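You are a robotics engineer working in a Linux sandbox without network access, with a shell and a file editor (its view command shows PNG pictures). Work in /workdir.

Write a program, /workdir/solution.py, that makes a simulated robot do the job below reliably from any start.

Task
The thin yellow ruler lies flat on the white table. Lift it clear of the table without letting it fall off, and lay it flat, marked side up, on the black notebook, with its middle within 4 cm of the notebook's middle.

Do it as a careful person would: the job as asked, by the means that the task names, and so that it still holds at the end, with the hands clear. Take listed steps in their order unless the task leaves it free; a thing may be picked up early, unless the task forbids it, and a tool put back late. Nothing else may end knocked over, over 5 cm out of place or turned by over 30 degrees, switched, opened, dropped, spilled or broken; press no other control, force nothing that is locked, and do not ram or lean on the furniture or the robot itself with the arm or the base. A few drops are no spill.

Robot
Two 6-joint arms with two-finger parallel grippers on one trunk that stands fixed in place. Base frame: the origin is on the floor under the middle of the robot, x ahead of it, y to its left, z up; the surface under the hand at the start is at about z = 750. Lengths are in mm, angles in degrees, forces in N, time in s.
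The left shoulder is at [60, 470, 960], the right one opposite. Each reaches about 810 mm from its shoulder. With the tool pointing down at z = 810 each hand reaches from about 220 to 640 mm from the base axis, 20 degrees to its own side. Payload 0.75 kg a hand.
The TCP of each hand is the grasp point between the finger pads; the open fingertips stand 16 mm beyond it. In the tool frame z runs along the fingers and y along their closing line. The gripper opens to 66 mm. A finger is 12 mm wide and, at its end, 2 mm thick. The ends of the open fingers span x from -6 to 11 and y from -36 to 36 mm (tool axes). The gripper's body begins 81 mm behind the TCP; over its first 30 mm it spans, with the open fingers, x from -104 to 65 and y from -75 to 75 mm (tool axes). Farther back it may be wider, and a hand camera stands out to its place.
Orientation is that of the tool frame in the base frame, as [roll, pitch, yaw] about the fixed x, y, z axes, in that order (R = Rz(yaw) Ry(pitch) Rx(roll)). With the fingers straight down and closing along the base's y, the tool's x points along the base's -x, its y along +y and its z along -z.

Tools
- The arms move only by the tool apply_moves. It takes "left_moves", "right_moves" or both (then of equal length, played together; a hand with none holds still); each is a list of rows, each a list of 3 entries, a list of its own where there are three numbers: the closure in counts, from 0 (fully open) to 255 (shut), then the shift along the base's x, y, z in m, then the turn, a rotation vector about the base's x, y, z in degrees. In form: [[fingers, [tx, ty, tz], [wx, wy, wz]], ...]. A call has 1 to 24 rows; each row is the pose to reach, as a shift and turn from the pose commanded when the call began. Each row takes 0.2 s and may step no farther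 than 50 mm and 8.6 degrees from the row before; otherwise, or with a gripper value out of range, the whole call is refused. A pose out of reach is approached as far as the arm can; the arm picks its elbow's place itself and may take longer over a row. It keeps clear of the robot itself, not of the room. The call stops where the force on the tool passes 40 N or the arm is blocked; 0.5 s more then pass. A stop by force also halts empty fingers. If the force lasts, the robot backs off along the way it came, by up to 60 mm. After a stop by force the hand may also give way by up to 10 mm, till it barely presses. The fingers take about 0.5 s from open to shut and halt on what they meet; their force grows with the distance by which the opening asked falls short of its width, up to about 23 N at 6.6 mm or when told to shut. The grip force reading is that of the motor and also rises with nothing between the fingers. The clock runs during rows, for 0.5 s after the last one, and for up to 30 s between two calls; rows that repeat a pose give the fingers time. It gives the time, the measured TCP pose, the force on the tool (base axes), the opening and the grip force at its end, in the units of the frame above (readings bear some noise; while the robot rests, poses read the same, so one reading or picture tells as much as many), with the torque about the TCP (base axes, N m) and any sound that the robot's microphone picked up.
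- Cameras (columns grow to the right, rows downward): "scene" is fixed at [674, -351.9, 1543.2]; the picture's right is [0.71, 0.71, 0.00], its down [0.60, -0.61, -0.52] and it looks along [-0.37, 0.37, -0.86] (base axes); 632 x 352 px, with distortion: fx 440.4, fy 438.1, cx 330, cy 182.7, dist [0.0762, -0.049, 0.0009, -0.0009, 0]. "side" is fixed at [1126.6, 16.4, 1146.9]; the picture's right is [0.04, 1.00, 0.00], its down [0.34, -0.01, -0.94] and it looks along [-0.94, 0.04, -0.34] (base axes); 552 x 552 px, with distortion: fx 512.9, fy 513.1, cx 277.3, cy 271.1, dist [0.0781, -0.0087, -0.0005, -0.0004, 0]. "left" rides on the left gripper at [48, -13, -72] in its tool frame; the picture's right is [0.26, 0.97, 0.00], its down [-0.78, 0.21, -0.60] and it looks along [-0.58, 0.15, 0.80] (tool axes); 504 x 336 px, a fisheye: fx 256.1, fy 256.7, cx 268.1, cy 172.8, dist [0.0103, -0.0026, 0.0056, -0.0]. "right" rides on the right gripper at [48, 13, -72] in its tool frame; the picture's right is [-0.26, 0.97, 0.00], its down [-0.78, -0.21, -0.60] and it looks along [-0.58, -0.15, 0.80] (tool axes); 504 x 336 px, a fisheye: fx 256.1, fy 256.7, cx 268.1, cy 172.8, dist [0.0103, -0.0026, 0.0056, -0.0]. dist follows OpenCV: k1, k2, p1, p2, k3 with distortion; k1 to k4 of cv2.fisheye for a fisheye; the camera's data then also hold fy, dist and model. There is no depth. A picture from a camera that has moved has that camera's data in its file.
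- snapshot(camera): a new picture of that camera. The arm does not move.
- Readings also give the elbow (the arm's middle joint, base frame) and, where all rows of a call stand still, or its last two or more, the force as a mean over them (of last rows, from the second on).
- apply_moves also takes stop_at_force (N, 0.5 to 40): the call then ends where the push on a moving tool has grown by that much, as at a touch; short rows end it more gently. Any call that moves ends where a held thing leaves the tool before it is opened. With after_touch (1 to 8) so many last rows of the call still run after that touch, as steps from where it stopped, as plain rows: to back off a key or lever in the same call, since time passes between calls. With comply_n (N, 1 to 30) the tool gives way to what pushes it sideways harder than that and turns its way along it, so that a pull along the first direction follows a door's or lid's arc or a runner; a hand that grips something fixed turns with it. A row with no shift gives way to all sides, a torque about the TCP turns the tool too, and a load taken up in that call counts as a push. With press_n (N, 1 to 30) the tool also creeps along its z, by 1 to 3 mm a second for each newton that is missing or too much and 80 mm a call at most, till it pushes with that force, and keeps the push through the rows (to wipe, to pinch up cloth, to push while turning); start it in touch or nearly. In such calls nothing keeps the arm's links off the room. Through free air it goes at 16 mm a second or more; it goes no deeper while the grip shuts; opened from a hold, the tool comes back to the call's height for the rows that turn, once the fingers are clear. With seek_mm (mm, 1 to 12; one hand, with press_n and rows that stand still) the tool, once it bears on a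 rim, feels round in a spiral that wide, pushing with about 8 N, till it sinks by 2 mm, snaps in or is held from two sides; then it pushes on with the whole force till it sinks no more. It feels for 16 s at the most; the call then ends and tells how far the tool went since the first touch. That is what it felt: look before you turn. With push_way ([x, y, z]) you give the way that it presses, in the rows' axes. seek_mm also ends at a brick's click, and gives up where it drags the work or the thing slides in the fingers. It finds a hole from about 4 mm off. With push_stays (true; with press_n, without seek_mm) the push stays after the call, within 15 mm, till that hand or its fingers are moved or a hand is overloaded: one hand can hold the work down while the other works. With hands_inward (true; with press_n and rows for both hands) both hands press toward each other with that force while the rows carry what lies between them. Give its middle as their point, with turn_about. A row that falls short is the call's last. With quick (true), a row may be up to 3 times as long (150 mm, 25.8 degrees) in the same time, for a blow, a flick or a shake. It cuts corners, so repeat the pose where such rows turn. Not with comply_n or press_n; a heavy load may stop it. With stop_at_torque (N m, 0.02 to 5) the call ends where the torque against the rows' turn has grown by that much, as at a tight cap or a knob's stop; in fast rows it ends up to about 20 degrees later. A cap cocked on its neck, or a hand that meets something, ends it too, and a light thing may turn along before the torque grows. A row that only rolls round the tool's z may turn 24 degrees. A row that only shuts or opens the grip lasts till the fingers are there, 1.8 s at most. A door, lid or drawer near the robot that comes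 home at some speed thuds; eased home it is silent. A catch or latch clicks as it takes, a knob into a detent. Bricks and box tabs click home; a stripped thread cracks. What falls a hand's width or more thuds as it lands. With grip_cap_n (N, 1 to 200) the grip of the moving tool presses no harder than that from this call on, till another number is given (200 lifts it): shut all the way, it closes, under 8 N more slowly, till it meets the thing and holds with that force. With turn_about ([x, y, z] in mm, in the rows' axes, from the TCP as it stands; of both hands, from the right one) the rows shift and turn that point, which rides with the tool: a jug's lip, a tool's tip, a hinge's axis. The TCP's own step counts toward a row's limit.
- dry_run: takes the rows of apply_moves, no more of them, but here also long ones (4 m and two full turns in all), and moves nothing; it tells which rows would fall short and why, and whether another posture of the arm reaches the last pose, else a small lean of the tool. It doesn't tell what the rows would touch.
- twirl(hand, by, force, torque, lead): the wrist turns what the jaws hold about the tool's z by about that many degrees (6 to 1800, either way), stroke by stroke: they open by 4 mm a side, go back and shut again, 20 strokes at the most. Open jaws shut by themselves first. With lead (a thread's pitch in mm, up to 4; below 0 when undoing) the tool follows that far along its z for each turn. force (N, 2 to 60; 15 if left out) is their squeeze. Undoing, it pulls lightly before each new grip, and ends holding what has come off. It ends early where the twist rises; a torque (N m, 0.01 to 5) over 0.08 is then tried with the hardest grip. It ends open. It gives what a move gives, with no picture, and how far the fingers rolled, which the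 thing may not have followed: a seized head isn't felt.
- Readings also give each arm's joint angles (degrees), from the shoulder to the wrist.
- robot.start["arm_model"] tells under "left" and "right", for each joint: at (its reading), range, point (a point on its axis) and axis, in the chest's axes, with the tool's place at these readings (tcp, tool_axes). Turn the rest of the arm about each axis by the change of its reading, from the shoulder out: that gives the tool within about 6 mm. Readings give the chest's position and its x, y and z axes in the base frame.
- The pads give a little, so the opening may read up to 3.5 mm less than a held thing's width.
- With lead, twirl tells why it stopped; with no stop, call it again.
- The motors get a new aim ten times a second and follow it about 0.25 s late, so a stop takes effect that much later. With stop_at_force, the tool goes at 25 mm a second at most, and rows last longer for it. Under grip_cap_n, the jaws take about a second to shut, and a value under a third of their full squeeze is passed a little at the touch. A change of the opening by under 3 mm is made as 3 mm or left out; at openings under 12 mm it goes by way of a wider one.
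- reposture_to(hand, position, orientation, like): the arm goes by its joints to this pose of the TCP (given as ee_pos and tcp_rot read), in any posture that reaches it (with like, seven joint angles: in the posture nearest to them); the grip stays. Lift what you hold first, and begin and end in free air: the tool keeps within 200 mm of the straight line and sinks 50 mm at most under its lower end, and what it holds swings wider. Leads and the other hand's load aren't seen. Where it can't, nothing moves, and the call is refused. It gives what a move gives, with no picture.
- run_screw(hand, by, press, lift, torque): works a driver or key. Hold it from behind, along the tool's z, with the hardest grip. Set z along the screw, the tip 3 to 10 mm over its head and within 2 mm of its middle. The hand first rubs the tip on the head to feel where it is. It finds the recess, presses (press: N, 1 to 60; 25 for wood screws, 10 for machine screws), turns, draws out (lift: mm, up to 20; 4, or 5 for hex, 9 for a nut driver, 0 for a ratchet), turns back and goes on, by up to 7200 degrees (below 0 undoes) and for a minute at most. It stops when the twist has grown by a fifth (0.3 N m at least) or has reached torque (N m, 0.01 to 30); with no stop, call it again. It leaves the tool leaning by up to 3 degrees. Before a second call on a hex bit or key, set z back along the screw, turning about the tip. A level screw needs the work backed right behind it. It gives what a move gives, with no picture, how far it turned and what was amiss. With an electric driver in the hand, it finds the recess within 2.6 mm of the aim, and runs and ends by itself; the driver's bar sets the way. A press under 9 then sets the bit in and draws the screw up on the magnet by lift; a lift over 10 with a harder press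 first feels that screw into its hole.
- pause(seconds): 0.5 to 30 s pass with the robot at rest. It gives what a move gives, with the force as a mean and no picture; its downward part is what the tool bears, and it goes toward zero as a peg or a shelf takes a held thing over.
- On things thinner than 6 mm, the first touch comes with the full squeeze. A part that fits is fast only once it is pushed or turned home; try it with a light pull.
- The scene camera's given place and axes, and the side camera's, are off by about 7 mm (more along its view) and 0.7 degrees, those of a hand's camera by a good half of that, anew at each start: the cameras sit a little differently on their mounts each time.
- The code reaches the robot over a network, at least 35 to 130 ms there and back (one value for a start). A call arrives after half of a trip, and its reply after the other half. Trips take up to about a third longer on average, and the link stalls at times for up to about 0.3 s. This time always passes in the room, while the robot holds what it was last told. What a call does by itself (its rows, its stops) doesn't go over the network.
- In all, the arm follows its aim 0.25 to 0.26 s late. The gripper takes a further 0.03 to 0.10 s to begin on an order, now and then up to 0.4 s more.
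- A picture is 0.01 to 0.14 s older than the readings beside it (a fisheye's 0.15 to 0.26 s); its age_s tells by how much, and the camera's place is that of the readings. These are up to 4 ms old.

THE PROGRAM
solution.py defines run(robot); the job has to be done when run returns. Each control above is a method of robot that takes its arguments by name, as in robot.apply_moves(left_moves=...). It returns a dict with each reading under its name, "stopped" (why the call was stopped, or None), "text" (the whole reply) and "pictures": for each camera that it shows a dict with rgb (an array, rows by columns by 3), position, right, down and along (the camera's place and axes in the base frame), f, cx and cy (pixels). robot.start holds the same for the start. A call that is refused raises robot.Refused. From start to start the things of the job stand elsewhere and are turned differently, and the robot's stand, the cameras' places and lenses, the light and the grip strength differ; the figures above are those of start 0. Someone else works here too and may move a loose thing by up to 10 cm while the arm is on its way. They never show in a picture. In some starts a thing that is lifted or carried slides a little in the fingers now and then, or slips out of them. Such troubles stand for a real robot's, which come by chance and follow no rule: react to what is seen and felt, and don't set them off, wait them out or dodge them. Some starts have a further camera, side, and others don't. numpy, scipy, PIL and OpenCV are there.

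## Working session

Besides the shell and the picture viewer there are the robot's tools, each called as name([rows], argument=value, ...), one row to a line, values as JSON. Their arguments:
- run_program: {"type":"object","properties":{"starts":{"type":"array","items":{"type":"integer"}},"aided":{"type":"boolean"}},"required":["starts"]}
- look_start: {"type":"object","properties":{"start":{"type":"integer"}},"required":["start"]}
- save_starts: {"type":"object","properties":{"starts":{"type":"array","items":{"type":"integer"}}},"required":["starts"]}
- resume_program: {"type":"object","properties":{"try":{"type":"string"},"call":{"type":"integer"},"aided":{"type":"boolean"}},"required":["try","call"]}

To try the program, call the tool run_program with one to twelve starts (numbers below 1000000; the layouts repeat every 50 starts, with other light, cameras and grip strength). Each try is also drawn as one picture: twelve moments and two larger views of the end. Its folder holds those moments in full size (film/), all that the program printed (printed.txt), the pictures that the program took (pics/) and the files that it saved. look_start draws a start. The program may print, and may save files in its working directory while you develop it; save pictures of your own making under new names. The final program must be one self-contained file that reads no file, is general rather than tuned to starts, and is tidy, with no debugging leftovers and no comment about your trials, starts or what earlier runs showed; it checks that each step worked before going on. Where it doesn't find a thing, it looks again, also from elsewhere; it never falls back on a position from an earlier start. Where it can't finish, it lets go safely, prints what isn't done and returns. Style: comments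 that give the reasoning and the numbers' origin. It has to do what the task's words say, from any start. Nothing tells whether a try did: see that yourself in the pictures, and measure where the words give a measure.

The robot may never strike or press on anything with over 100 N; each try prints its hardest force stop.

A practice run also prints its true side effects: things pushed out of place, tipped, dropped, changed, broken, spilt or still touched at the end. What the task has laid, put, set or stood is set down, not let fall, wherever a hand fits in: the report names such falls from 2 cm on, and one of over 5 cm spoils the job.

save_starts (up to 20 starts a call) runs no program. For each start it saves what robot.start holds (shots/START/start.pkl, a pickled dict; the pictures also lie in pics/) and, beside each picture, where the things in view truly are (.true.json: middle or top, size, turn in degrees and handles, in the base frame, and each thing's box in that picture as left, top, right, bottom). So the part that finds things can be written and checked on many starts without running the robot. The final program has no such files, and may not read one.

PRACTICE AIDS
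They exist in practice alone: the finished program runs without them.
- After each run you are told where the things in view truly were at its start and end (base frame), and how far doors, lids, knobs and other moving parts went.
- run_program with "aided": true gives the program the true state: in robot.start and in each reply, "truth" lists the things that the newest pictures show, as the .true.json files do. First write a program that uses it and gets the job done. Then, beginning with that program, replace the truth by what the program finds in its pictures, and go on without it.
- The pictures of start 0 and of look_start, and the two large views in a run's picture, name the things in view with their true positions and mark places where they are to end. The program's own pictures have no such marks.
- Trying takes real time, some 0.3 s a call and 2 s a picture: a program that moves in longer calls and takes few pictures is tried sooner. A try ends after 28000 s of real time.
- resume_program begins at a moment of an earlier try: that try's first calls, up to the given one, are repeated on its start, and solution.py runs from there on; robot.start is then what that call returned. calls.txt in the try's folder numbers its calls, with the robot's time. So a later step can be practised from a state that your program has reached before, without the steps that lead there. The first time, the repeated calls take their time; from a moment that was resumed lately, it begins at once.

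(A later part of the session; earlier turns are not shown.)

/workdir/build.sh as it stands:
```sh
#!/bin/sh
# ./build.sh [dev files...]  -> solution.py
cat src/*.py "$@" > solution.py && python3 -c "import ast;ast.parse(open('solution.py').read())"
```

run_program(starts=[1032,2034,2035,2036,4037,4038,3039,5040], aided=true)

```text
start 1032: the program crashed; ended at 37 s after 20 calls; force stops 0; side effects: none; picture: runs/014_start1032/film.png
truly, at the start (base frame, mm): ruler middle [363.0, 117.0, 751.0], turned 128.0 degrees; notebook middle [660.0, -163.0, 756.0], turned -54.0 degrees; top muslin square middle [696.0, 104.0, 757.0], its own corners [[817.0, 3.0, 757.0], [823.0, 218.0, 757.0], [586.0, 216.0, 758.0], [554.0, -26.0, 756.0]], 100% lying open; muslin square middle [695.0, 105.0, 756.0], its own corners [[817.0, -15.0, 753.0], [826.0, 227.0, 761.0], [578.0, 226.0, 754.0], [552.0, -23.0, 756.0]], 100% lying open; muslin square middle [699.0, 107.0, 754.0], its own corners [[833.0, -15.0, 753.0], [832.0, 237.0, 753.0], [571.0, 229.0, 752.0], [553.0, -27.0, 752.0]], 100% lying open; muslin square middle [702.0, 112.0, 751.0], its own corners [[849.0, 0.0, 751.0], [837.0, 227.0, 751.0], [573.0, 240.0, 751.0], [543.0, -21.0, 752.0]], 100% lying open; muslin square middle [706.0, 107.0, 755.0], its own corners [[832.0, -1.0, 755.0], [849.0, 219.0, 755.0], [583.0, 238.0, 754.0], [552.0, -31.0, 752.0]], 100% lying open; muslin square middle [706.0, 111.0, 753.0], its own corners [[845.0, -8.0, 752.0], [834.0, 239.0, 752.0], [582.0, 240.0, 753.0], [555.0, -30.0, 752.0]], 100% lying open; muslin square middle [710.0, 115.0, 753.0], its own corners [[843.0, 0.0, 753.0], [849.0, 229.0, 751.0], [599.0, 240.0, 753.0], [541.0, -12.0, 751.0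]], 100% lying open; muslin square middle [709.0, 111.0, 750.0], its own corners [[853.0, -8.0, 750.0], [845.0, 235.0, 750.0], [584.0, 240.0, 750.0], [547.0, -28.0, 751.0]], 100% lying open; muslin square middle [712.0, 107.0, 752.0], its own corners [[842.0, -13.0, 752.0], [852.0, 232.0, 750.0], [593.0, 236.0, 752.0], [556.0, -30.0, 751.0]], 100% lying open; pencil middle [471.0, 500.0, 754.0], turned 90.0 degrees
truly, at the end (base frame, mm): ruler middle [370.0, 112.0, 751.0], turned 128.0 degrees; notebook middle [660.0, -163.0, 756.0], turned -54.0 degrees; top muslin square middle [696.0, 104.0, 757.0], its own corners [[817.0, 3.0, 757.0], [823.0, 218.0, 757.0], [586.0, 216.0, 758.0], [554.0, -26.0, 756.0]], 100% lying open; muslin square middle [695.0, 105.0, 756.0], its own corners [[817.0, -15.0, 753.0], [826.0, 227.0, 761.0], [578.0, 226.0, 754.0], [552.0, -23.0, 756.0]], 100% lying open; muslin square middle [699.0, 107.0, 754.0], its own corners [[833.0, -15.0, 753.0], [832.0, 237.0, 753.0], [571.0, 229.0, 752.0], [553.0, -27.0, 752.0]], 100% lying open; muslin square middle [702.0, 112.0, 751.0], its own corners [[849.0, 0.0, 751.0], [837.0, 227.0, 751.0], [573.0, 240.0, 751.0], [543.0, -21.0, 752.0]], 100% lying open; muslin square middle [706.0, 107.0, 755.0], its own corners [[832.0, -1.0, 755.0], [849.0, 219.0, 755.0], [583.0, 238.0, 754.0], [552.0, -31.0, 752.0]], 100% lying open; muslin square middle [706.0, 111.0, 753.0], its own corners [[845.0, -8.0, 752.0], [834.0, 239.0, 752.0], [582.0, 240.0, 753.0], [555.0, -30.0, 752.0]], 100% lying open; muslin square middle [710.0, 115.0, 753.0], its own corners [[843.0, 0.0, 753.0], [849.0, 229.0, 751.0], [599.0, 240.0, 753.0], [541.0, -12.0, 751.0]], 100% lying open; muslin square middle [709.0, 111.0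, 750.0], its own corners [[853.0, -8.0, 750.0], [845.0, 235.0, 750.0], [584.0, 240.0, 750.0], [547.0, -28.0, 751.0]], 100% lying open; muslin square middle [712.0, 107.0, 752.0], its own corners [[842.0, -13.0, 752.0], [852.0, 232.0, 750.0], [593.0, 236.0, 752.0], [556.0, -30.0, 751.0]], 100% lying open; pencil middle [471.0, 500.0, 754.0], turned 90.0 degrees
Traceback (most recent call last):
  File "solution.py", line 914, in run
    try: _run(R())
         ~~~~^^^^^
  File "solution.py", line 893, in run
    job.do_leg(ruler, book)
    ~~~~~~~~~~^^^^^^^^^^^^^
  File "solution.py", line 875, in do_leg
    load = self.pick(leg.grasp._replace(caution=0.0), self.place_of(ruler), leg.heading)
  File "solution.py", line 838, in pick
    load.move(np.r_[load.middle[:2], TABLE_Z + RULER[2] + CARRY], load.heading, step=8)
    ~~~~~~~~~^^^^^^^^^^^^^^^^^^^^^^^^^^^^^^^^^^^^^^^^^^^^^^^^^^^^^^^^^^^^^^^^^^^^^^^^^^
  File "solution.py", line 971, in _move
    return _lm(s, middle, heading, step)
  File "solution.py", line 922, in g
    r = f(*a, **k); after(r, *a, **k); return r
                    ~~~~~^^^^^^^^^^^^
TypeError: <lambda>() takes 4 positional arguments but 5 were given

start 2034: the program crashed; ended at 38 s after 21 calls; force stops 0; side effects: none; picture: runs/014_start2034/film.png
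truly, at the start (base frame, mm): ruler middle [476.0, 150.0, 751.0], turned -74.0 degrees; notebook middle [410.0, -155.0, 756.0], turned 100.0 degrees; top muslin square middle [696.0, 154.0, 757.0], its own corners [[817.0, 54.0, 757.0], [823.0, 268.0, 757.0], [586.0, 266.0, 758.0], [554.0, 24.0, 756.0]], 100% lying open; muslin square middle [695.0, 155.0, 756.0], its own corners [[817.0, 35.0, 753.0], [826.0, 277.0, 761.0], [578.0, 276.0, 754.0], [552.0, 28.0, 756.0]], 100% lying open; muslin square middle [699.0, 157.0, 754.0], its own corners [[833.0, 36.0, 753.0], [831.0, 287.0, 753.0], [571.0, 280.0, 752.0], [553.0, 24.0, 752.0]], 100% lying open; muslin square middle [702.0, 163.0, 751.0], its own corners [[849.0, 51.0, 751.0], [837.0, 278.0, 751.0], [573.0, 290.0, 751.0], [543.0, 29.0, 752.0]], 100% lying open; muslin square middle [706.0, 157.0, 755.0], its own corners [[832.0, 49.0, 755.0], [848.0, 269.0, 755.0], [583.0, 289.0, 754.0], [552.0, 19.0, 752.0]], 100% lying open; muslin square middle [706.0, 161.0, 753.0], its own corners [[845.0, 42.0, 752.0], [834.0, 289.0, 752.0], [582.0, 290.0, 753.0], [555.0, 20.0, 752.0]], 100% lying open; muslin square middle [710.0, 165.0, 753.0], its own corners [[843.0, 50.0, 753.0], [849.0, 279.0, 751.0], [599.0, 290.0, 753.0], [541.0, 38.0, 751.0]], 100% lying open; muslin square middle [709.0, 161.0, 750.0], its own corners [[853.0, 43.0, 750.0], [845.0, 286.0, 750.0], [584.0, 290.0, 750.0], [547.0, 23.0, 751.0]], 100% lying open; muslin square middle [712.0, 157.0, 752.0], its own corners [[842.0, 38.0, 752.0], [852.0, 282.0, 750.0], [593.0, 286.0, 752.0], [556.0, 20.0, 751.0]], 100% lying open; pencil middle [446.0, 550.0, 754.0], turned 90.0 degrees
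truly, at the end (base frame, mm): ruler middle [487.0, 144.0, 751.0], turned -75.0 degrees; notebook middle [410.0, -155.0, 756.0], turned 100.0 degrees; top muslin square middle [696.0, 154.0, 757.0], its own corners [[817.0, 54.0, 757.0], [823.0, 268.0, 757.0], [586.0, 266.0, 758.0], [554.0, 24.0, 756.0]], 100% lying open; muslin square middle [695.0, 155.0, 756.0], its own corners [[817.0, 35.0, 753.0], [826.0, 277.0, 761.0], [578.0, 276.0, 754.0], [552.0, 28.0, 756.0]], 100% lying open; muslin square middle [699.0, 157.0, 754.0], its own corners [[833.0, 36.0, 753.0], [831.0, 287.0, 753.0], [571.0, 280.0, 752.0], [553.0, 24.0, 752.0]], 100% lying open; muslin square middle [702.0, 163.0, 751.0], its own corners [[849.0, 51.0, 751.0], [837.0, 278.0, 751.0], [573.0, 290.0, 751.0], [543.0, 29.0, 752.0]], 100% lying open; muslin square middle [706.0, 157.0, 755.0], its own corners [[832.0, 49.0, 755.0], [848.0, 269.0, 755.0], [583.0, 289.0, 754.0], [552.0, 19.0, 752.0]], 100% lying open; muslin square middle [706.0, 161.0, 753.0], its own corners [[845.0, 42.0, 752.0], [834.0, 289.0, 752.0], [582.0, 290.0, 753.0], [555.0, 20.0, 752.0]], 100% lying open; muslin square middle [710.0, 165.0, 753.0], its own corners [[843.0, 50.0, 753.0], [849.0, 279.0, 751.0], [599.0, 290.0, 753.0], [541.0, 38.0, 751.0]], 100% lying open; muslin square middle [709.0, 161.0, 750.0], its own corners [[853.0, 43.0, 750.0], [845.0, 286.0, 750.0], [584.0, 290.0, 750.0], [547.0, 23.0, 751.0]], 100% lying open; muslin square middle [712.0, 157.0, 752.0], its own corners [[842.0, 38.0, 752.0], [852.0, 282.0, 750.0], [593.0, 286.0, 752.0], [556.0, 20.0, 751.0]], 100% lying open; pencil middle [446.0, 550.0, 754.0], turned 90.0 degrees
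Traceback (most recent call last):
  File "solution.py", line 914, in run
    try: _run(R())
         ~~~~^^^^^
  File "solution.py", line 893, in run
    job.do_leg(ruler, book)
    ~~~~~~~~~~^^^^^^^^^^^^^
  File "solution.py", line 875, in do_leg
    load = self.pick(leg.grasp._replace(caution=0.0), self.place_of(ruler), leg.heading)
  File "solution.py", line 838, in pick
    load.move(np.r_[load.middle[:2], TABLE_Z + RULER[2] + CARRY], load.heading, step=8)
    ~~~~~~~~~^^^^^^^^^^^^^^^^^^^^^^^^^^^^^^^^^^^^^^^^^^^^^^^^^^^^^^^^^^^^^^^^^^^^^^^^^^
  File "solution.py", line 971, in _move
    return _lm(s, middle, heading, step)
  File "solution.py", line 922, in g
    r = f(*a, **k); after(r, *a, **k); return r
                    ~~~~~^^^^^^^^^^^^
TypeError: <lambda>() takes 4 positional arguments but 5 were given

start 2035: the program crashed; ended at 42 s after 21 calls; force stops 0; side effects: none; picture: runs/014_start2035/film.png
truly, at the start (base frame, mm): ruler middle [410.0, 285.0, 751.0], turned -115.0 degrees; notebook middle [429.0, -114.0, 756.0], turned 134.0 degrees; top muslin square middle [696.0, 154.0, 757.0], its own corners [[817.0, 53.0, 757.0], [823.0, 268.0, 757.0], [586.0, 266.0, 758.0], [554.0, 24.0, 756.0]], 100% lying open; muslin square middle [695.0, 155.0, 756.0], its own corners [[817.0, 35.0, 753.0], [826.0, 277.0, 761.0], [578.0, 276.0, 754.0], [552.0, 27.0, 756.0]], 100% lying open; muslin square middle [699.0, 157.0, 754.0], its own corners [[833.0, 35.0, 753.0], [832.0, 287.0, 753.0], [571.0, 279.0, 752.0], [553.0, 23.0, 752.0]], 100% lying open; muslin square middle [702.0, 162.0, 751.0], its own corners [[849.0, 50.0, 751.0], [837.0, 277.0, 751.0], [573.0, 290.0, 751.0], [543.0, 29.0, 752.0]], 100% lying open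; muslin square middle [706.0, 157.0, 755.0], its own corners [[832.0, 49.0, 755.0], [849.0, 269.0, 755.0], [583.0, 288.0, 754.0], [552.0, 19.0, 752.0]], 100% lying open; muslin square middle [706.0, 161.0, 753.0], its own corners [[845.0, 42.0, 752.0], [834.0, 289.0, 752.0], [582.0, 290.0, 753.0], [555.0, 20.0, 752.0]], 100% lying open; muslin square middle [710.0, 165.0, 753.0], its own corners [[843.0, 50.0, 753.0], [849.0, 279.0, 751.0], [599.0, 290.0, 753.0], [541.0, 38.0, 751.0]], 100% lying open; muslin square middle [709.0, 161.0, 750.0], its own corners [[853.0, 42.0, 750.0], [845.0, 285.0, 750.0], [584.0, 290.0, 750.0], [547.0, 22.0, 751.0]], 100% lying open; muslin square middle [712.0, 157.0, 752.0], its own corners [[842.0, 37.0, 752.0], [852.0, 282.0, 750.0], [593.0, 286.0, 752.0], [556.0, 20.0, 751.0]], 100% lying open; pencil middle [293.0, 550.0, 754.0], turned 90.0 degrees
truly, at the end (base frame, mm): ruler middle [415.0, 281.0, 751.0], turned -115.0 degrees; notebook middle [429.0, -114.0, 756.0], turned 134.0 degrees; pencil middle [293.0, 550.0, 754.0], turned 90.0 degrees; muslin square middle [695.0, 155.0, 756.0], its own corners [[817.0, 35.0, 753.0], [826.0, 277.0, 761.0], [578.0, 276.0, 754.0], [552.0, 27.0, 756.0]], 100% lying open; top muslin square middle [696.0, 154.0, 757.0], its own corners [[817.0, 53.0, 757.0], [823.0, 268.0, 757.0], [586.0, 266.0, 758.0], [554.0, 24.0, 756.0]], 100% lying open; muslin square middle [702.0, 162.0, 751.0], its own corners [[849.0, 50.0, 751.0], [837.0, 277.0, 751.0], [573.0, 290.0, 751.0], [543.0, 29.0, 752.0]], 100% lying open; muslin square middle [699.0, 157.0, 754.0], its own corners [[833.0, 35.0, 753.0], [832.0, 287.0, 753.0], [571.0, 279.0, 752.0], [553.0, 23.0, 752.0]], 100% lying open; muslin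 square middle [706.0, 157.0, 755.0], its own corners [[832.0, 49.0, 755.0], [849.0, 269.0, 755.0], [583.0, 288.0, 754.0], [552.0, 19.0, 752.0]], 100% lying open; muslin square middle [706.0, 161.0, 753.0], its own corners [[845.0, 42.0, 752.0], [834.0, 289.0, 752.0], [582.0, 290.0, 753.0], [555.0, 20.0, 752.0]], 100% lying open; muslin square middle [710.0, 165.0, 753.0], its own corners [[843.0, 50.0, 753.0], [849.0, 279.0, 751.0], [599.0, 290.0, 753.0], [541.0, 38.0, 751.0]], 100% lying open; muslin square middle [709.0, 161.0, 750.0], its own corners [[853.0, 42.0, 750.0], [845.0, 285.0, 750.0], [584.0, 290.0, 750.0], [547.0, 22.0, 751.0]], 100% lying open; muslin square middle [712.0, 157.0, 752.0], its own corners [[842.0, 37.0, 752.0], [852.0, 282.0, 750.0], [593.0, 286.0, 752.0], [556.0, 20.0, 751.0]], 100% lying open
Traceback (most recent call last):
  File "solution.py", line 914, in run
    try: _run(R())
         ~~~~^^^^^
  File "solution.py", line 893, in run
    job.do_leg(ruler, book)
    ~~~~~~~~~~^^^^^^^^^^^^^
  File "solution.py", line 875, in do_leg
    load = self.pick(leg.grasp._replace(caution=0.0), self.place_of(ruler), leg.heading)
  File "solution.py", line 838, in pick
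    load.move(np.r_[load.middle[:2], TABLE_Z + RULER[2] + CARRY], load.heading, step=8)
    ~~~~~~~~~^^^^^^^^^^^^^^^^^^^^^^^^^^^^^^^^^^^^^^^^^^^^^^^^^^^^^^^^^^^^^^^^^^^^^^^^^^
  File "solution.py", line 971, in _move
    return _lm(s, middle, heading, step)
  File "solution.py", line 922, in g
    r = f(*a, **k); after(r, *a, **k); return r
                    ~~~~~^^^^^^^^^^^^
TypeError: <lambda>() takes 4 positional arguments but 5 were given

start 2036: the program crashed; ended at 37 s after 20 calls; force stops 0; side effects: none; picture: runs/014_start2036/film.png
truly, at the start (base frame, mm): ruler middle [480.0, 237.0, 751.0], turned 78.0 degrees; notebook middle [527.0, -146.0, 756.0], turned 137.0 degrees; pencil middle [420.0, 514.0, 754.0], turned 90.0 degrees; top muslin square middle [746.0, 154.0, 757.0], its own corners [[867.0, 53.0, 757.0], [873.0, 268.0, 757.0], [636.0, 266.0, 758.0], [604.0, 24.0, 756.0]], 100% lying open; muslin square middle [745.0, 155.0, 756.0], its own corners [[867.0, 35.0, 753.0], [876.0, 277.0, 761.0], [628.0, 276.0, 754.0], [602.0, 27.0, 756.0]], 100% lying open; muslin square middle [749.0, 157.0, 754.0], its own corners [[883.0, 35.0, 753.0], [882.0, 287.0, 753.0], [621.0, 279.0, 752.0], [603.0, 23.0, 752.0]], 100% lying open; muslin square middle [752.0, 162.0, 751.0], its own corners [[899.0, 50.0, 751.0], [887.0, 277.0, 751.0], [623.0, 290.0, 751.0], [593.0, 29.0, 752.0]], 100% lying open; muslin square middle [756.0, 157.0, 755.0], its own corners [[882.0, 49.0, 755.0], [899.0, 269.0, 755.0], [633.0, 288.0, 754.0], [602.0, 19.0, 752.0]], 100% lying open; muslin square middle [756.0, 161.0, 753.0], its own corners [[895.0, 42.0, 752.0], [884.0, 289.0, 752.0], [632.0, 290.0, 753.0], [605.0, 20.0, 752.0]],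 100% lying open; muslin square middle [760.0, 165.0, 753.0], its own corners [[893.0, 50.0, 753.0], [899.0, 279.0, 751.0], [649.0, 290.0, 753.0], [591.0, 38.0, 751.0]], 100% lying open; muslin square middle [759.0, 161.0, 750.0], its own corners [[903.0, 42.0, 750.0], [895.0, 285.0, 750.0], [634.0, 290.0, 750.0], [597.0, 22.0, 751.0]], 100% lying open; muslin square middle [762.0, 157.0, 752.0], its own corners [[892.0, 37.0, 752.0], [902.0, 282.0, 750.0], [643.0, 286.0, 752.0], [606.0, 20.0, 751.0]], 100% lying open
truly, at the end (base frame, mm): ruler middle [484.0, 234.0, 751.0], turned 79.0 degrees; notebook middle [527.0, -146.0, 756.0], turned 137.0 degrees; top muslin square middle [746.0, 154.0, 757.0], its own corners [[867.0, 53.0, 757.0], [873.0, 268.0, 757.0], [636.0, 266.0, 758.0], [604.0, 24.0, 756.0]], 100% lying open; muslin square middle [745.0, 155.0, 756.0], its own corners [[867.0, 35.0, 753.0], [876.0, 277.0, 761.0], [628.0, 276.0, 754.0], [602.0, 27.0, 756.0]], 100% lying open; muslin square middle [752.0, 162.0, 751.0], its own corners [[899.0, 50.0, 751.0], [887.0, 277.0, 751.0], [623.0, 290.0, 751.0], [593.0, 29.0, 752.0]], 100% lying open; muslin square middle [749.0, 157.0, 754.0], its own corners [[883.0, 35.0, 753.0], [882.0, 287.0, 753.0], [621.0, 279.0, 752.0], [603.0, 23.0, 752.0]], 100% lying open; muslin square middle [756.0, 157.0, 755.0], its own corners [[882.0, 49.0, 755.0], [899.0, 269.0, 755.0], [633.0, 288.0, 754.0], [602.0, 19.0, 752.0]], 100% lying open; muslin square middle [756.0, 161.0, 753.0], its own corners [[895.0, 42.0, 752.0], [884.0, 289.0, 752.0], [632.0, 290.0, 753.0], [605.0, 20.0, 752.0]], 100% lying open; muslin square middle [760.0, 165.0, 753.0], its own corners [[893.0, 50.0, 753.0], [899.0, 279.0, 751.0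], [649.0, 290.0, 753.0], [591.0, 38.0, 751.0]], 100% lying open; muslin square middle [759.0, 161.0, 750.0], its own corners [[903.0, 42.0, 750.0], [895.0, 285.0, 750.0], [634.0, 290.0, 750.0], [597.0, 22.0, 751.0]], 100% lying open; muslin square middle [762.0, 157.0, 752.0], its own corners [[892.0, 37.0, 752.0], [902.0, 282.0, 750.0], [643.0, 286.0, 752.0], [606.0, 20.0, 751.0]], 100% lying open; pencil middle [420.0, 514.0, 754.0], turned 90.0 degrees
Traceback (most recent call last):
  File "solution.py", line 914, in run
    try: _run(R())
         ~~~~^^^^^
  File "solution.py", line 893, in run
    job.do_leg(ruler, book)
    ~~~~~~~~~~^^^^^^^^^^^^^
  File "solution.py", line 875, in do_leg
    load = self.pick(leg.grasp._replace(caution=0.0), self.place_of(ruler), leg.heading)
  File "solution.py", line 838, in pick
    load.move(np.r_[load.middle[:2], TABLE_Z + RULER[2] + CARRY], load.heading, step=8)
    ~~~~~~~~~^^^^^^^^^^^^^^^^^^^^^^^^^^^^^^^^^^^^^^^^^^^^^^^^^^^^^^^^^^^^^^^^^^^^^^^^^^
  File "solution.py", line 971, in _move
    return _lm(s, middle, heading, step)
  File "solution.py", line 922, in g
    r = f(*a, **k); after(r, *a, **k); return r
                    ~~~~~^^^^^^^^^^^^
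TypeError: <lambda>() takes 4 positional arguments but 5 were given

start 4037: the program crashed; ended at 55 s after 33 calls; force stops 0; side effects: none; picture: runs/014_start4037/film.png
truly, at the start (base frame, mm): ruler middle [391.0, 212.0, 751.0], turned -84.0 degrees; notebook middle [481.0, -166.0, 756.0], turned -148.0 degrees
truly, at the end (base frame, mm): ruler middle [435.0, 258.0, 751.0], turned -84.0 degrees; notebook middle [481.0, -166.0, 756.0], turned -148.0 degrees; pencil middle [449.0, 500.0, 754.0], turned 90.0 degrees; muslin square middle [695.0, 105.0, 756.0], its own corners [[817.0, -15.0, 753.0], [826.0, 227.0, 761.0], [578.0, 226.0, 754.0], [552.0, -23.0, 756.0]], 100% lying open; top muslin square middle [696.0, 104.0, 757.0], its own corners [[817.0, 3.0, 757.0], [823.0, 218.0, 757.0], [586.0, 216.0, 758.0], [554.0, -26.0, 756.0]], 100% lying open; muslin square middle [702.0, 112.0, 751.0], its own corners [[849.0, 0.0, 751.0], [837.0, 227.0, 751.0], [573.0, 240.0, 751.0], [543.0, -21.0, 752.0]], 100% lying open; muslin square middle [699.0, 107.0, 754.0], its own corners [[833.0, -15.0, 753.0], [832.0, 237.0, 753.0], [571.0, 229.0, 752.0], [553.0, -27.0, 752.0]], 100% lying open; muslin square middle [706.0, 107.0, 755.0], its own corners [[832.0, -1.0, 755.0], [849.0, 219.0, 755.0], [583.0, 238.0, 754.0], [552.0, -31.0, 752.0]], 100% lying open; muslin square middle [706.0, 111.0, 753.0], its own corners [[845.0, -8.0, 752.0], [834.0, 239.0, 752.0], [582.0, 240.0, 753.0], [555.0, -30.0, 752.0]], 100% lying open; muslin square middle [710.0, 115.0, 753.0], its own corners [[843.0, 0.0, 753.0], [849.0, 229.0, 751.0], [599.0, 240.0, 753.0], [541.0, -12.0, 751.0]], 100% lying open; muslin square middle [709.0, 111.0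, 750.0], its own corners [[853.0, -8.0, 750.0], [845.0, 235.0, 750.0], [584.0, 240.0, 750.0], [547.0, -28.0, 751.0]], 100% lying open; muslin square middle [712.0, 107.0, 752.0], its own corners [[842.0, -13.0, 752.0], [852.0, 232.0, 750.0], [593.0, 236.0, 752.0], [556.0, -30.0, 751.0]], 100% lying open
Trouble: the ruler doesn't lie where this grasp was planned for
Traceback (most recent call last):
  File "solution.py", line 914, in run
    try: _run(R())
         ~~~~^^^^^
  File "solution.py", line 893, in run
    job.do_leg(ruler, book)
    ~~~~~~~~~~^^^^^^^^^^^^^
  File "solution.py", line 875, in do_leg
    load = self.pick(leg.grasp._replace(caution=0.0), self.place_of(ruler), leg.heading)
  File "solution.py", line 838, in pick
    load.move(np.r_[load.middle[:2], TABLE_Z + RULER[2] + CARRY], load.heading, step=8)
    ~~~~~~~~~^^^^^^^^^^^^^^^^^^^^^^^^^^^^^^^^^^^^^^^^^^^^^^^^^^^^^^^^^^^^^^^^^^^^^^^^^^
  File "solution.py", line 971, in _move
    return _lm(s, middle, heading, step)
  File "solution.py", line 922, in g
    r = f(*a, **k); after(r, *a, **k); return r
                    ~~~~~^^^^^^^^^^^^
TypeError: <lambda>() takes 4 positional arguments but 5 were given

start 4038: the program crashed; ended at 44 s after 23 calls; force stops 0; side effects: none; picture: runs/014_start4038/film.png
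truly, at the start (base frame, mm): ruler middle [380.0, 169.0, 751.0], turned -86.0 degrees; notebook middle [558.0, -186.0, 756.0], turned 95.0 degrees; pencil middle [370.0, 494.0, 754.0], turned 90.0 degrees
truly, at the end (base frame, mm): ruler middle [380.0, 167.0, 751.0], turned -85.0 degrees; notebook middle [558.0, -186.0, 756.0], turned 95.0 degrees; top muslin square middle [696.0, 154.0, 757.0], its own corners [[817.0, 54.0, 757.0], [823.0, 268.0, 757.0], [586.0, 266.0, 758.0], [554.0, 24.0, 756.0]], 100% lying open; muslin square middle [695.0, 155.0, 756.0], its own corners [[817.0, 35.0, 753.0], [826.0, 277.0, 761.0], [578.0, 276.0, 754.0], [552.0, 28.0, 756.0]], 100% lying open; muslin square middle [699.0, 157.0, 754.0], its own corners [[833.0, 36.0, 753.0], [831.0, 287.0, 753.0], [571.0, 280.0, 752.0], [553.0, 24.0, 752.0]], 100% lying open; muslin square middle [702.0, 163.0, 751.0], its own corners [[849.0, 51.0, 751.0], [837.0, 278.0, 751.0], [573.0, 290.0, 751.0], [543.0, 29.0, 752.0]], 100% lying open; muslin square middle [706.0, 157.0, 755.0], its own corners [[832.0, 49.0, 755.0], [848.0, 269.0, 755.0], [583.0, 289.0, 754.0], [552.0, 19.0, 752.0]], 100% lying open; muslin square middle [706.0, 161.0, 753.0], its own corners [[845.0, 42.0, 752.0], [834.0, 289.0, 752.0], [582.0, 290.0, 753.0], [555.0, 20.0, 752.0]], 100% lying open; muslin square middle [710.0, 165.0, 753.0], its own corners [[843.0, 50.0, 753.0], [849.0, 279.0, 751.0], [599.0, 290.0, 753.0], [541.0, 38.0, 751.0]], 100% lying open; muslin square middle [709.0, 161.0, 750.0], its own corners [[853.0, 43.0, 750.0], [845.0, 286.0, 750.0], [584.0, 290.0, 750.0], [547.0, 23.0, 751.0]], 100% lying open; muslin square middle [712.0, 157.0, 752.0], its own corners [[842.0, 38.0, 752.0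], [852.0, 282.0, 750.0], [593.0, 286.0, 752.0], [556.0, 20.0, 751.0]], 100% lying open; pencil middle [370.0, 494.0, 754.0], turned 90.0 degrees
Traceback (most recent call last):
  File "solution.py", line 914, in run
    try: _run(R())
         ~~~~^^^^^
  File "solution.py", line 893, in run
    job.do_leg(ruler, book)
    ~~~~~~~~~~^^^^^^^^^^^^^
  File "solution.py", line 875, in do_leg
    load = self.pick(leg.grasp._replace(caution=0.0), self.place_of(ruler), leg.heading)
  File "solution.py", line 838, in pick
    load.move(np.r_[load.middle[:2], TABLE_Z + RULER[2] + CARRY], load.heading, step=8)
    ~~~~~~~~~^^^^^^^^^^^^^^^^^^^^^^^^^^^^^^^^^^^^^^^^^^^^^^^^^^^^^^^^^^^^^^^^^^^^^^^^^^
  File "solution.py", line 971, in _move
    return _lm(s, middle, heading, step)
  File "solution.py", line 922, in g
    r = f(*a, **k); after(r, *a, **k); return r
                    ~~~~~^^^^^^^^^^^^
TypeError: <lambda>() takes 4 positional arguments but 5 were given

start 3039: the program crashed; ended at 55 s after 25 calls; force stops 0; side effects: none; picture: runs/014_start3039/film.png
truly, at the start (base frame, mm): ruler middle [417.0, 155.0, 751.0], turned 86.0 degrees; notebook middle [463.0, -158.0, 756.0], turned 138.0 degrees
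truly, at the end (base frame, mm): ruler middle [423.0, 148.0, 751.0], turned 85.0 degrees; notebook middle [463.0, -158.0, 756.0], turned 138.0 degrees; top muslin square middle [696.0, 154.0, 757.0], its own corners [[817.0, 54.0, 757.0], [823.0, 268.0, 757.0], [586.0, 266.0, 758.0], [554.0, 24.0, 756.0]], 100% lying open; muslin square middle [695.0, 155.0, 756.0], its own corners [[817.0, 35.0, 753.0], [826.0, 277.0, 761.0], [578.0, 276.0, 754.0], [552.0, 28.0, 756.0]], 100% lying open; muslin square middle [699.0, 157.0, 754.0], its own corners [[833.0, 36.0, 753.0], [831.0, 287.0, 753.0], [571.0, 280.0, 752.0], [553.0, 24.0, 752.0]], 100% lying open; muslin square middle [702.0, 163.0, 751.0], its own corners [[849.0, 51.0, 751.0], [837.0, 278.0, 751.0], [573.0, 290.0, 751.0], [543.0, 29.0, 752.0]], 100% lying open; muslin square middle [706.0, 157.0, 755.0], its own corners [[832.0, 49.0, 755.0], [848.0, 269.0, 755.0], [583.0, 289.0, 754.0], [552.0, 19.0, 752.0]], 100% lying open; muslin square middle [706.0, 161.0, 753.0], its own corners [[845.0, 42.0, 752.0], [834.0, 289.0, 752.0], [582.0, 290.0, 753.0], [555.0, 20.0, 752.0]], 100% lying open; muslin square middle [710.0, 165.0, 753.0], its own corners [[843.0, 50.0, 753.0], [849.0, 279.0, 751.0], [599.0, 290.0, 753.0], [541.0, 38.0, 751.0]], 100% lying open; muslin square middle [712.0, 157.0, 752.0], its own corners [[842.0, 38.0, 752.0], [852.0, 282.0, 750.0], [593.0, 286.0, 752.0], [556.0, 20.0, 751.0]], 100% lying open; pencil middle [412.0, 550.0, 754.0], turned 90.0 degrees
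Traceback (most recent call last):
  File "solution.py", line 914, in run
    try: _run(R())
         ~~~~^^^^^
  File "solution.py", line 893, in run
    job.do_leg(ruler, book)
    ~~~~~~~~~~^^^^^^^^^^^^^
  File "solution.py", line 875, in do_leg
    load = self.pick(leg.grasp._replace(caution=0.0), self.place_of(ruler), leg.heading)
  File "solution.py", line 838, in pick
    load.move(np.r_[load.middle[:2], TABLE_Z + RULER[2] + CARRY], load.heading, step=8)
    ~~~~~~~~~^^^^^^^^^^^^^^^^^^^^^^^^^^^^^^^^^^^^^^^^^^^^^^^^^^^^^^^^^^^^^^^^^^^^^^^^^^
  File "solution.py", line 971, in _move
    return _lm(s, middle, heading, step)
  File "solution.py", line 922, in g
    r = f(*a, **k); after(r, *a, **k); return r
                    ~~~~~^^^^^^^^^^^^
TypeError: <lambda>() takes 4 positional arguments but 5 were given

start 5040: the program crashed; ended at 56 s after 31 calls; force stops 0; side effects: none; picture: runs/014_start5040/film.png
truly, at the start (base frame, mm): ruler middle [408.0, 59.0, 751.0], turned 61.0 degrees; notebook middle [497.0, -186.0, 756.0], turned 89.0 degrees
truly, at the end (base frame, mm): ruler middle [479.0, 78.0, 751.0], turned 61.0 degrees; notebook middle [497.0, -186.0, 756.0], turned 89.0 degrees; top muslin square middle [746.0, 154.0, 757.0], its own corners [[867.0, 54.0, 757.0], [873.0, 268.0, 757.0], [636.0, 266.0, 758.0], [604.0, 24.0, 756.0]], 100% lying open; muslin square middle [745.0, 155.0, 756.0], its own corners [[867.0, 35.0, 753.0], [876.0, 277.0, 761.0], [628.0, 276.0, 754.0], [602.0, 28.0, 756.0]], 100% lying open; muslin square middle [749.0, 157.0, 754.0], its own corners [[883.0, 36.0, 753.0], [881.0, 287.0, 753.0], [621.0, 280.0, 752.0], [603.0, 24.0, 752.0]], 100% lying open; muslin square middle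 [752.0, 163.0, 751.0], its own corners [[899.0, 51.0, 751.0], [887.0, 278.0, 751.0], [623.0, 290.0, 751.0], [593.0, 29.0, 752.0]], 100% lying open; muslin square middle [756.0, 157.0, 755.0], its own corners [[882.0, 49.0, 755.0], [898.0, 269.0, 755.0], [633.0, 289.0, 754.0], [602.0, 19.0, 752.0]], 100% lying open; muslin square middle [756.0, 161.0, 753.0], its own corners [[895.0, 42.0, 752.0], [884.0, 289.0, 752.0], [632.0, 290.0, 753.0], [605.0, 20.0, 752.0]], 100% lying open; muslin square middle [760.0, 165.0, 753.0], its own corners [[893.0, 50.0, 753.0], [899.0, 279.0, 751.0], [649.0, 290.0, 753.0], [591.0, 38.0, 751.0]], 100% lying open; muslin square middle [759.0, 161.0, 750.0], its own corners [[903.0, 43.0, 750.0], [895.0, 286.0, 750.0], [634.0, 290.0, 750.0], [597.0, 23.0, 751.0]], 100% lying open; muslin square middle [762.0, 157.0, 752.0], its own corners [[892.0, 38.0, 752.0], [902.0, 282.0, 750.0], [643.0, 286.0, 752.0], [606.0, 21.0, 751.0]], 100% lying open
Trouble: the ruler doesn't lie where this grasp was planned for
Traceback (most recent call last):
  File "solution.py", line 914, in run
    try: _run(R())
         ~~~~^^^^^
  File "solution.py", line 893, in run
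    job.do_leg(ruler, book)
    ~~~~~~~~~~^^^^^^^^^^^^^
  File "solution.py", line 875, in do_leg
    load = self.pick(leg.grasp._replace(caution=0.0), self.place_of(ruler), leg.heading)
  File "solution.py", line 838, in pick
    load.move(np.r_[load.middle[:2], TABLE_Z + RULER[2] + CARRY], load.heading, step=8)
    ~~~~~~~~~^^^^^^^^^^^^^^^^^^^^^^^^^^^^^^^^^^^^^^^^^^^^^^^^^^^^^^^^^^^^^^^^^^^^^^^^^^
  File "solution.py", line 971, in _move
    return _lm(s, middle, heading, step)
  File "solution.py", line 922, in g
    r = f(*a, **k); after(r, *a, **k); return r
                    ~~~~~^^^^^^^^^^^^
TypeError: <lambda>() takes 4 positional arguments but 5 were given
```

```bash
cd /workdir; sed -i 's/return _lm(s, middle, heading, step)/return _lm(s, middle, heading, step=step)/' dev/faults.py; ./build.sh dev/debug.py dev/faults.py
```

```text
(no output)
```

run_program(starts=[2034], aided=true)

```text
start 2034: the program ran to its end; ended at 128 s after 74 calls; force stops 0; side effects: none; picture: runs/015_start2034/film.png
truly, at the start (base frame, mm): ruler middle [476.0, 150.0, 751.0], turned -74.0 degrees; notebook middle [410.0, -155.0, 756.0], turned 100.0 degrees; top muslin square middle [696.0, 154.0, 757.0], its own corners [[817.0, 54.0, 757.0], [823.0, 268.0, 757.0], [586.0, 266.0, 758.0], [554.0, 24.0, 756.0]], 100% lying open; muslin square middle [695.0, 155.0, 756.0], its own corners [[817.0, 35.0, 753.0], [826.0, 277.0, 761.0], [578.0, 276.0, 754.0], [552.0, 28.0, 756.0]], 100% lying open; muslin square middle [699.0, 157.0, 754.0], its own corners [[833.0, 36.0, 753.0], [831.0, 287.0, 753.0], [571.0, 280.0, 752.0], [553.0, 24.0, 752.0]], 100% lying open; muslin square middle [702.0, 163.0, 751.0], its own corners [[849.0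, 51.0, 751.0], [837.0, 278.0, 751.0], [573.0, 290.0, 751.0], [543.0, 29.0, 752.0]], 100% lying open; muslin square middle [706.0, 157.0, 755.0], its own corners [[832.0, 49.0, 755.0], [848.0, 269.0, 755.0], [583.0, 289.0, 754.0], [552.0, 19.0, 752.0]], 100% lying open; muslin square middle [706.0, 161.0, 753.0], its own corners [[845.0, 42.0, 752.0], [834.0, 289.0, 752.0], [582.0, 290.0, 753.0], [555.0, 20.0, 752.0]], 100% lying open; muslin square middle [710.0, 165.0, 753.0], its own corners [[843.0, 50.0, 753.0], [849.0, 279.0, 751.0], [599.0, 290.0, 753.0], [541.0, 38.0, 751.0]], 100% lying open; muslin square middle [709.0, 161.0, 750.0], its own corners [[853.0, 43.0, 750.0], [845.0, 286.0, 750.0], [584.0, 290.0, 750.0], [547.0, 23.0, 751.0]], 100% lying open; muslin square middle [712.0, 157.0, 752.0], its own corners [[842.0, 38.0, 752.0], [852.0, 282.0, 750.0], [593.0, 286.0, 752.0], [556.0, 20.0, 751.0]], 100% lying open; pencil middle [446.0, 550.0, 754.0], turned 90.0 degrees
truly, at the end (base frame, mm): ruler middle [418.0, -154.0, 764.0], turned -166.0 degrees; notebook middle [410.0, -152.0, 756.0], turned 100.0 degrees; pencil middle [446.0, 550.0, 754.0], turned 90.0 degrees
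Trouble: injected slip
Done: the ruler lies on the notebook.
```

run_program(starts=[1032,2035,2036,2041,4037,4038,3039,5040], aided=true)

```text
start 1032: the program ran to its end; ended at 117 s after 71 calls; force stops 0; side effects: none; picture: runs/016_start1032/film.png
truly, at the start (base frame, mm): ruler middle [363.0, 117.0, 751.0], turned 128.0 degrees; notebook middle [660.0, -163.0, 756.0], turned -54.0 degrees; top muslin square middle [696.0, 104.0, 757.0], its own corners [[817.0, 3.0, 757.0], [823.0, 218.0, 757.0], [586.0, 216.0, 758.0], [554.0, -26.0, 756.0]], 100% lying open; muslin square middle [695.0, 105.0, 756.0], its own corners [[817.0, -15.0, 753.0], [826.0, 227.0, 761.0], [578.0, 226.0, 754.0], [552.0, -23.0, 756.0]], 100% lying open; muslin square middle [699.0, 107.0, 754.0], its own corners [[833.0, -15.0, 753.0], [832.0, 237.0, 753.0], [571.0, 229.0, 752.0], [553.0, -27.0, 752.0]], 100% lying open; muslin square middle [702.0, 112.0, 751.0], its own corners [[849.0, 0.0, 751.0], [837.0, 227.0, 751.0], [573.0, 240.0, 751.0], [543.0, -21.0, 752.0]], 100% lying open; muslin square middle [706.0, 107.0, 755.0], its own corners [[832.0, -1.0, 755.0], [849.0, 219.0, 755.0], [583.0, 238.0, 754.0], [552.0, -31.0, 752.0]], 100% lying open; muslin square middle [706.0, 111.0, 753.0], its own corners [[845.0, -8.0, 752.0], [834.0, 239.0, 752.0], [582.0, 240.0, 753.0], [555.0, -30.0, 752.0]], 100% lying open; muslin square middle [710.0, 115.0, 753.0], its own corners [[843.0, 0.0, 753.0], [849.0, 229.0, 751.0], [599.0, 240.0, 753.0], [541.0, -12.0, 751.0]], 100% lying open; muslin square middle [709.0, 111.0, 750.0], its own corners [[853.0, -8.0, 750.0], [845.0, 235.0, 750.0], [584.0, 240.0, 750.0], [547.0, -28.0, 751.0]], 100%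 lying open; muslin square middle [712.0, 107.0, 752.0], its own corners [[842.0, -13.0, 752.0], [852.0, 232.0, 750.0], [593.0, 236.0, 752.0], [556.0, -30.0, 751.0]], 100% lying open; pencil middle [471.0, 500.0, 754.0], turned 90.0 degrees
truly, at the end (base frame, mm): ruler middle [667.0, -164.0, 764.0], turned 39.0 degrees; notebook middle [660.0, -163.0, 756.0], turned -54.0 degrees; pencil middle [471.0, 500.0, 754.0], turned 90.0 degrees
Trouble: injected slip
Done: the ruler lies on the notebook.

start 2035: the program ran to its end; ended at 151 s after 87 calls; force stops 1, the hardest at 55 N; side effects: none; picture: runs/016_start2035/film.png
truly, at the start (base frame, mm): ruler middle [410.0, 285.0, 751.0], turned -115.0 degrees; notebook middle [429.0, -114.0, 756.0], turned 134.0 degrees; top muslin square middle [696.0, 154.0, 757.0], its own corners [[817.0, 53.0, 757.0], [823.0, 268.0, 757.0], [586.0, 266.0, 758.0], [554.0, 24.0, 756.0]], 100% lying open; muslin square middle [695.0, 155.0, 756.0], its own corners [[817.0, 35.0, 753.0], [826.0, 277.0, 761.0], [578.0, 276.0, 754.0], [552.0, 27.0, 756.0]], 100% lying open; muslin square middle [699.0, 157.0, 754.0], its own corners [[833.0, 35.0, 753.0], [832.0, 287.0, 753.0], [571.0, 279.0, 752.0], [553.0, 23.0, 752.0]], 100% lying open; muslin square middle [702.0, 162.0, 751.0], its own corners [[849.0, 50.0, 751.0], [837.0, 277.0, 751.0], [573.0, 290.0, 751.0], [543.0, 29.0, 752.0]], 100% lying open; muslin square middle [706.0, 157.0, 755.0], its own corners [[832.0, 49.0, 755.0], [849.0, 269.0, 755.0], [583.0, 288.0, 754.0], [552.0, 19.0, 752.0]], 100% lying open; muslin square middle [706.0, 161.0, 753.0], its own corners [[845.0, 42.0, 752.0], [834.0, 289.0, 752.0], [582.0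, 290.0, 753.0], [555.0, 20.0, 752.0]], 100% lying open; muslin square middle [710.0, 165.0, 753.0], its own corners [[843.0, 50.0, 753.0], [849.0, 279.0, 751.0], [599.0, 290.0, 753.0], [541.0, 38.0, 751.0]], 100% lying open; muslin square middle [709.0, 161.0, 750.0], its own corners [[853.0, 42.0, 750.0], [845.0, 285.0, 750.0], [584.0, 290.0, 750.0], [547.0, 22.0, 751.0]], 100% lying open; muslin square middle [712.0, 157.0, 752.0], its own corners [[842.0, 37.0, 752.0], [852.0, 282.0, 750.0], [593.0, 286.0, 752.0], [556.0, 20.0, 751.0]], 100% lying open; pencil middle [293.0, 550.0, 754.0], turned 90.0 degrees
truly, at the end (base frame, mm): ruler middle [431.0, -106.0, 764.0], turned -138.0 degrees; notebook middle [429.0, -114.0, 756.0], turned 134.0 degrees; pencil middle [293.0, 550.0, 754.0], turned 90.0 degrees
Trouble: the ruler doesn't lie where this grasp was planned for
  STOPPED stopped in row 1 (left hand): the force on the tool passed its limit at 55 N (the readings [440.8 357.6 766.6] [2.3, 0.8, 0.2]
Trouble: injected slip
Done: the ruler lies on the notebook.

start 2036: the program ran to its end; ended at 120 s after 73 calls; force stops 0; side effects: none; picture: runs/016_start2036/film.png
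truly, at the start (base frame, mm): ruler middle [480.0, 237.0, 751.0], turned 78.0 degrees; notebook middle [527.0, -146.0, 756.0], turned 137.0 degrees; pencil middle [420.0, 514.0, 754.0], turned 90.0 degrees; top muslin square middle [746.0, 154.0, 757.0], its own corners [[867.0, 53.0, 757.0], [873.0, 268.0, 757.0], [636.0, 266.0, 758.0], [604.0, 24.0, 756.0]], 100% lying open; muslin square middle [745.0, 155.0, 756.0], its own corners [[867.0, 35.0, 753.0], [876.0, 277.0, 761.0], [628.0, 276.0, 754.0], [602.0, 27.0, 756.0]], 100% lying open; muslin square middle [749.0, 157.0, 754.0], its own corners [[883.0, 35.0, 753.0], [882.0, 287.0, 753.0], [621.0, 279.0, 752.0], [603.0, 23.0, 752.0]], 100% lying open; muslin square middle [752.0, 162.0, 751.0], its own corners [[899.0, 50.0, 751.0], [887.0, 277.0, 751.0], [623.0, 290.0, 751.0], [593.0, 29.0, 752.0]], 100% lying open; muslin square middle [756.0, 157.0, 755.0], its own corners [[882.0, 49.0, 755.0], [899.0, 269.0, 755.0], [633.0, 288.0, 754.0], [602.0, 19.0, 752.0]], 100% lying open; muslin square middle [756.0, 161.0, 753.0], its own corners [[895.0, 42.0, 752.0], [884.0, 289.0, 752.0], [632.0, 290.0, 753.0], [605.0, 20.0, 752.0]], 100% lying open; muslin square middle [760.0, 165.0, 753.0], its own corners [[893.0, 50.0, 753.0], [899.0, 279.0, 751.0], [649.0, 290.0, 753.0], [591.0, 38.0, 751.0]], 100% lying open; muslin square middle [759.0, 161.0, 750.0], its own corners [[903.0, 42.0, 750.0], [895.0, 285.0, 750.0], [634.0, 290.0, 750.0], [597.0, 22.0, 751.0]], 100% lying open; muslin square middle [762.0, 157.0, 752.0], its own corners [[892.0, 37.0, 752.0], [902.0, 282.0, 750.0], [643.0, 286.0, 752.0], [606.0, 20.0, 751.0]], 100% lying open
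truly, at the end (base frame, mm): ruler middle [556.0, -125.0, 764.0], turned 44.0 degrees; notebook middle [561.0, -132.0, 756.0], turned 137.0 degrees; pencil middle [420.0, 514.0, 754.0], turned 90.0 degrees
Trouble: injected slip
Done: the ruler lies on the notebook.

start 2041: the program ran to its end; ended at 136 s after 82 calls; force stops 0; side effects: none; picture: runs/016_start2041/film.png
truly, at the start (base frame, mm): ruler middle [527.0, 115.0, 751.0], turned 94.0 degrees; notebook middle [480.0, -242.0, 756.0], turned 90.0 degrees; pencil middle [420.0, 418.0, 754.0], turned 90.0 degrees
truly, at the end (base frame, mm): ruler middle [483.0, -235.0, 764.0], turned -2.0 degrees; notebook middle [480.0, -238.0, 756.0], turned 90.0 degrees; pencil middle [420.0, 418.0, 754.0], turned 90.0 degrees
Trouble: the ruler doesn't lie where this grasp was planned for
Trouble: injected slip
Done: the ruler lies on the notebook.

start 4037: the program ran to its end; ended at 151 s after 89 calls; force stops 0; side effects: none; picture: runs/016_start4037/film.png
truly, at the start (base frame, mm): ruler middle [391.0, 212.0, 751.0], turned -84.0 degrees; notebook middle [481.0, -166.0, 756.0], turned -148.0 degrees
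truly, at the end (base frame, mm): ruler middle [479.0, -171.0, 764.0], turned 119.0 degrees; notebook middle [476.0, -169.0, 756.0], turned -150.0 degrees; pencil middle [449.0, 500.0, 754.0], turned 90.0 degrees
Trouble: the ruler doesn't lie where this grasp was planned for
Done: the ruler lies on the notebook.

start 4038: the program ran to its end; ended at 157 s after 93 calls; force stops 0; side effects: none; picture: runs/016_start4038/film.png
truly, at the start (base frame, mm): ruler middle [380.0, 169.0, 751.0], turned -86.0 degrees; notebook middle [558.0, -186.0, 756.0], turned 95.0 degrees; pencil middle [370.0, 494.0, 754.0], turned 90.0 degrees
truly, at the end (base frame, mm): ruler middle [561.0, -163.0, 764.0], turned -175.0 degrees; notebook middle [560.0, -172.0, 756.0], turned 93.0 degrees; pencil middle [370.0, 494.0, 754.0], turned 90.0 degrees
Done: the ruler lies on the notebook.

start 3039: the program ran to its end; ended at 282 s after 137 calls; force stops 0; side effects: none; picture: runs/016_start3039/film.png
truly, at the start (base frame, mm): ruler middle [417.0, 155.0, 751.0], turned 86.0 degrees; notebook middle [463.0, -158.0, 756.0], turned 138.0 degrees
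truly, at the end (base frame, mm): ruler middle [462.0, -152.0, 764.0], turned 50.0 degrees; notebook middle [456.0, -150.0, 756.0], turned 138.0 degrees; pencil middle [412.0, 550.0, 754.0], turned 90.0 degrees
Done: the ruler lies on the notebook.

start 5040: the program ran to its end; ended at 48 s after 27 calls; force stops 0; side effects: none; picture: runs/016_start5040/film.png
truly, at the start (base frame, mm): ruler middle [408.0, 59.0, 751.0], turned 61.0 degrees; notebook middle [497.0, -186.0, 756.0], turned 89.0 degrees
truly, at the end (base frame, mm): ruler middle [503.0, -183.0, 764.0], turned -6.0 degrees; notebook middle [498.0, -183.0, 756.0], turned 89.0 degrees; pencil middle [420.0, 484.0, 754.0], turned 90.0 degrees
Done: the ruler lies on the notebook.
```

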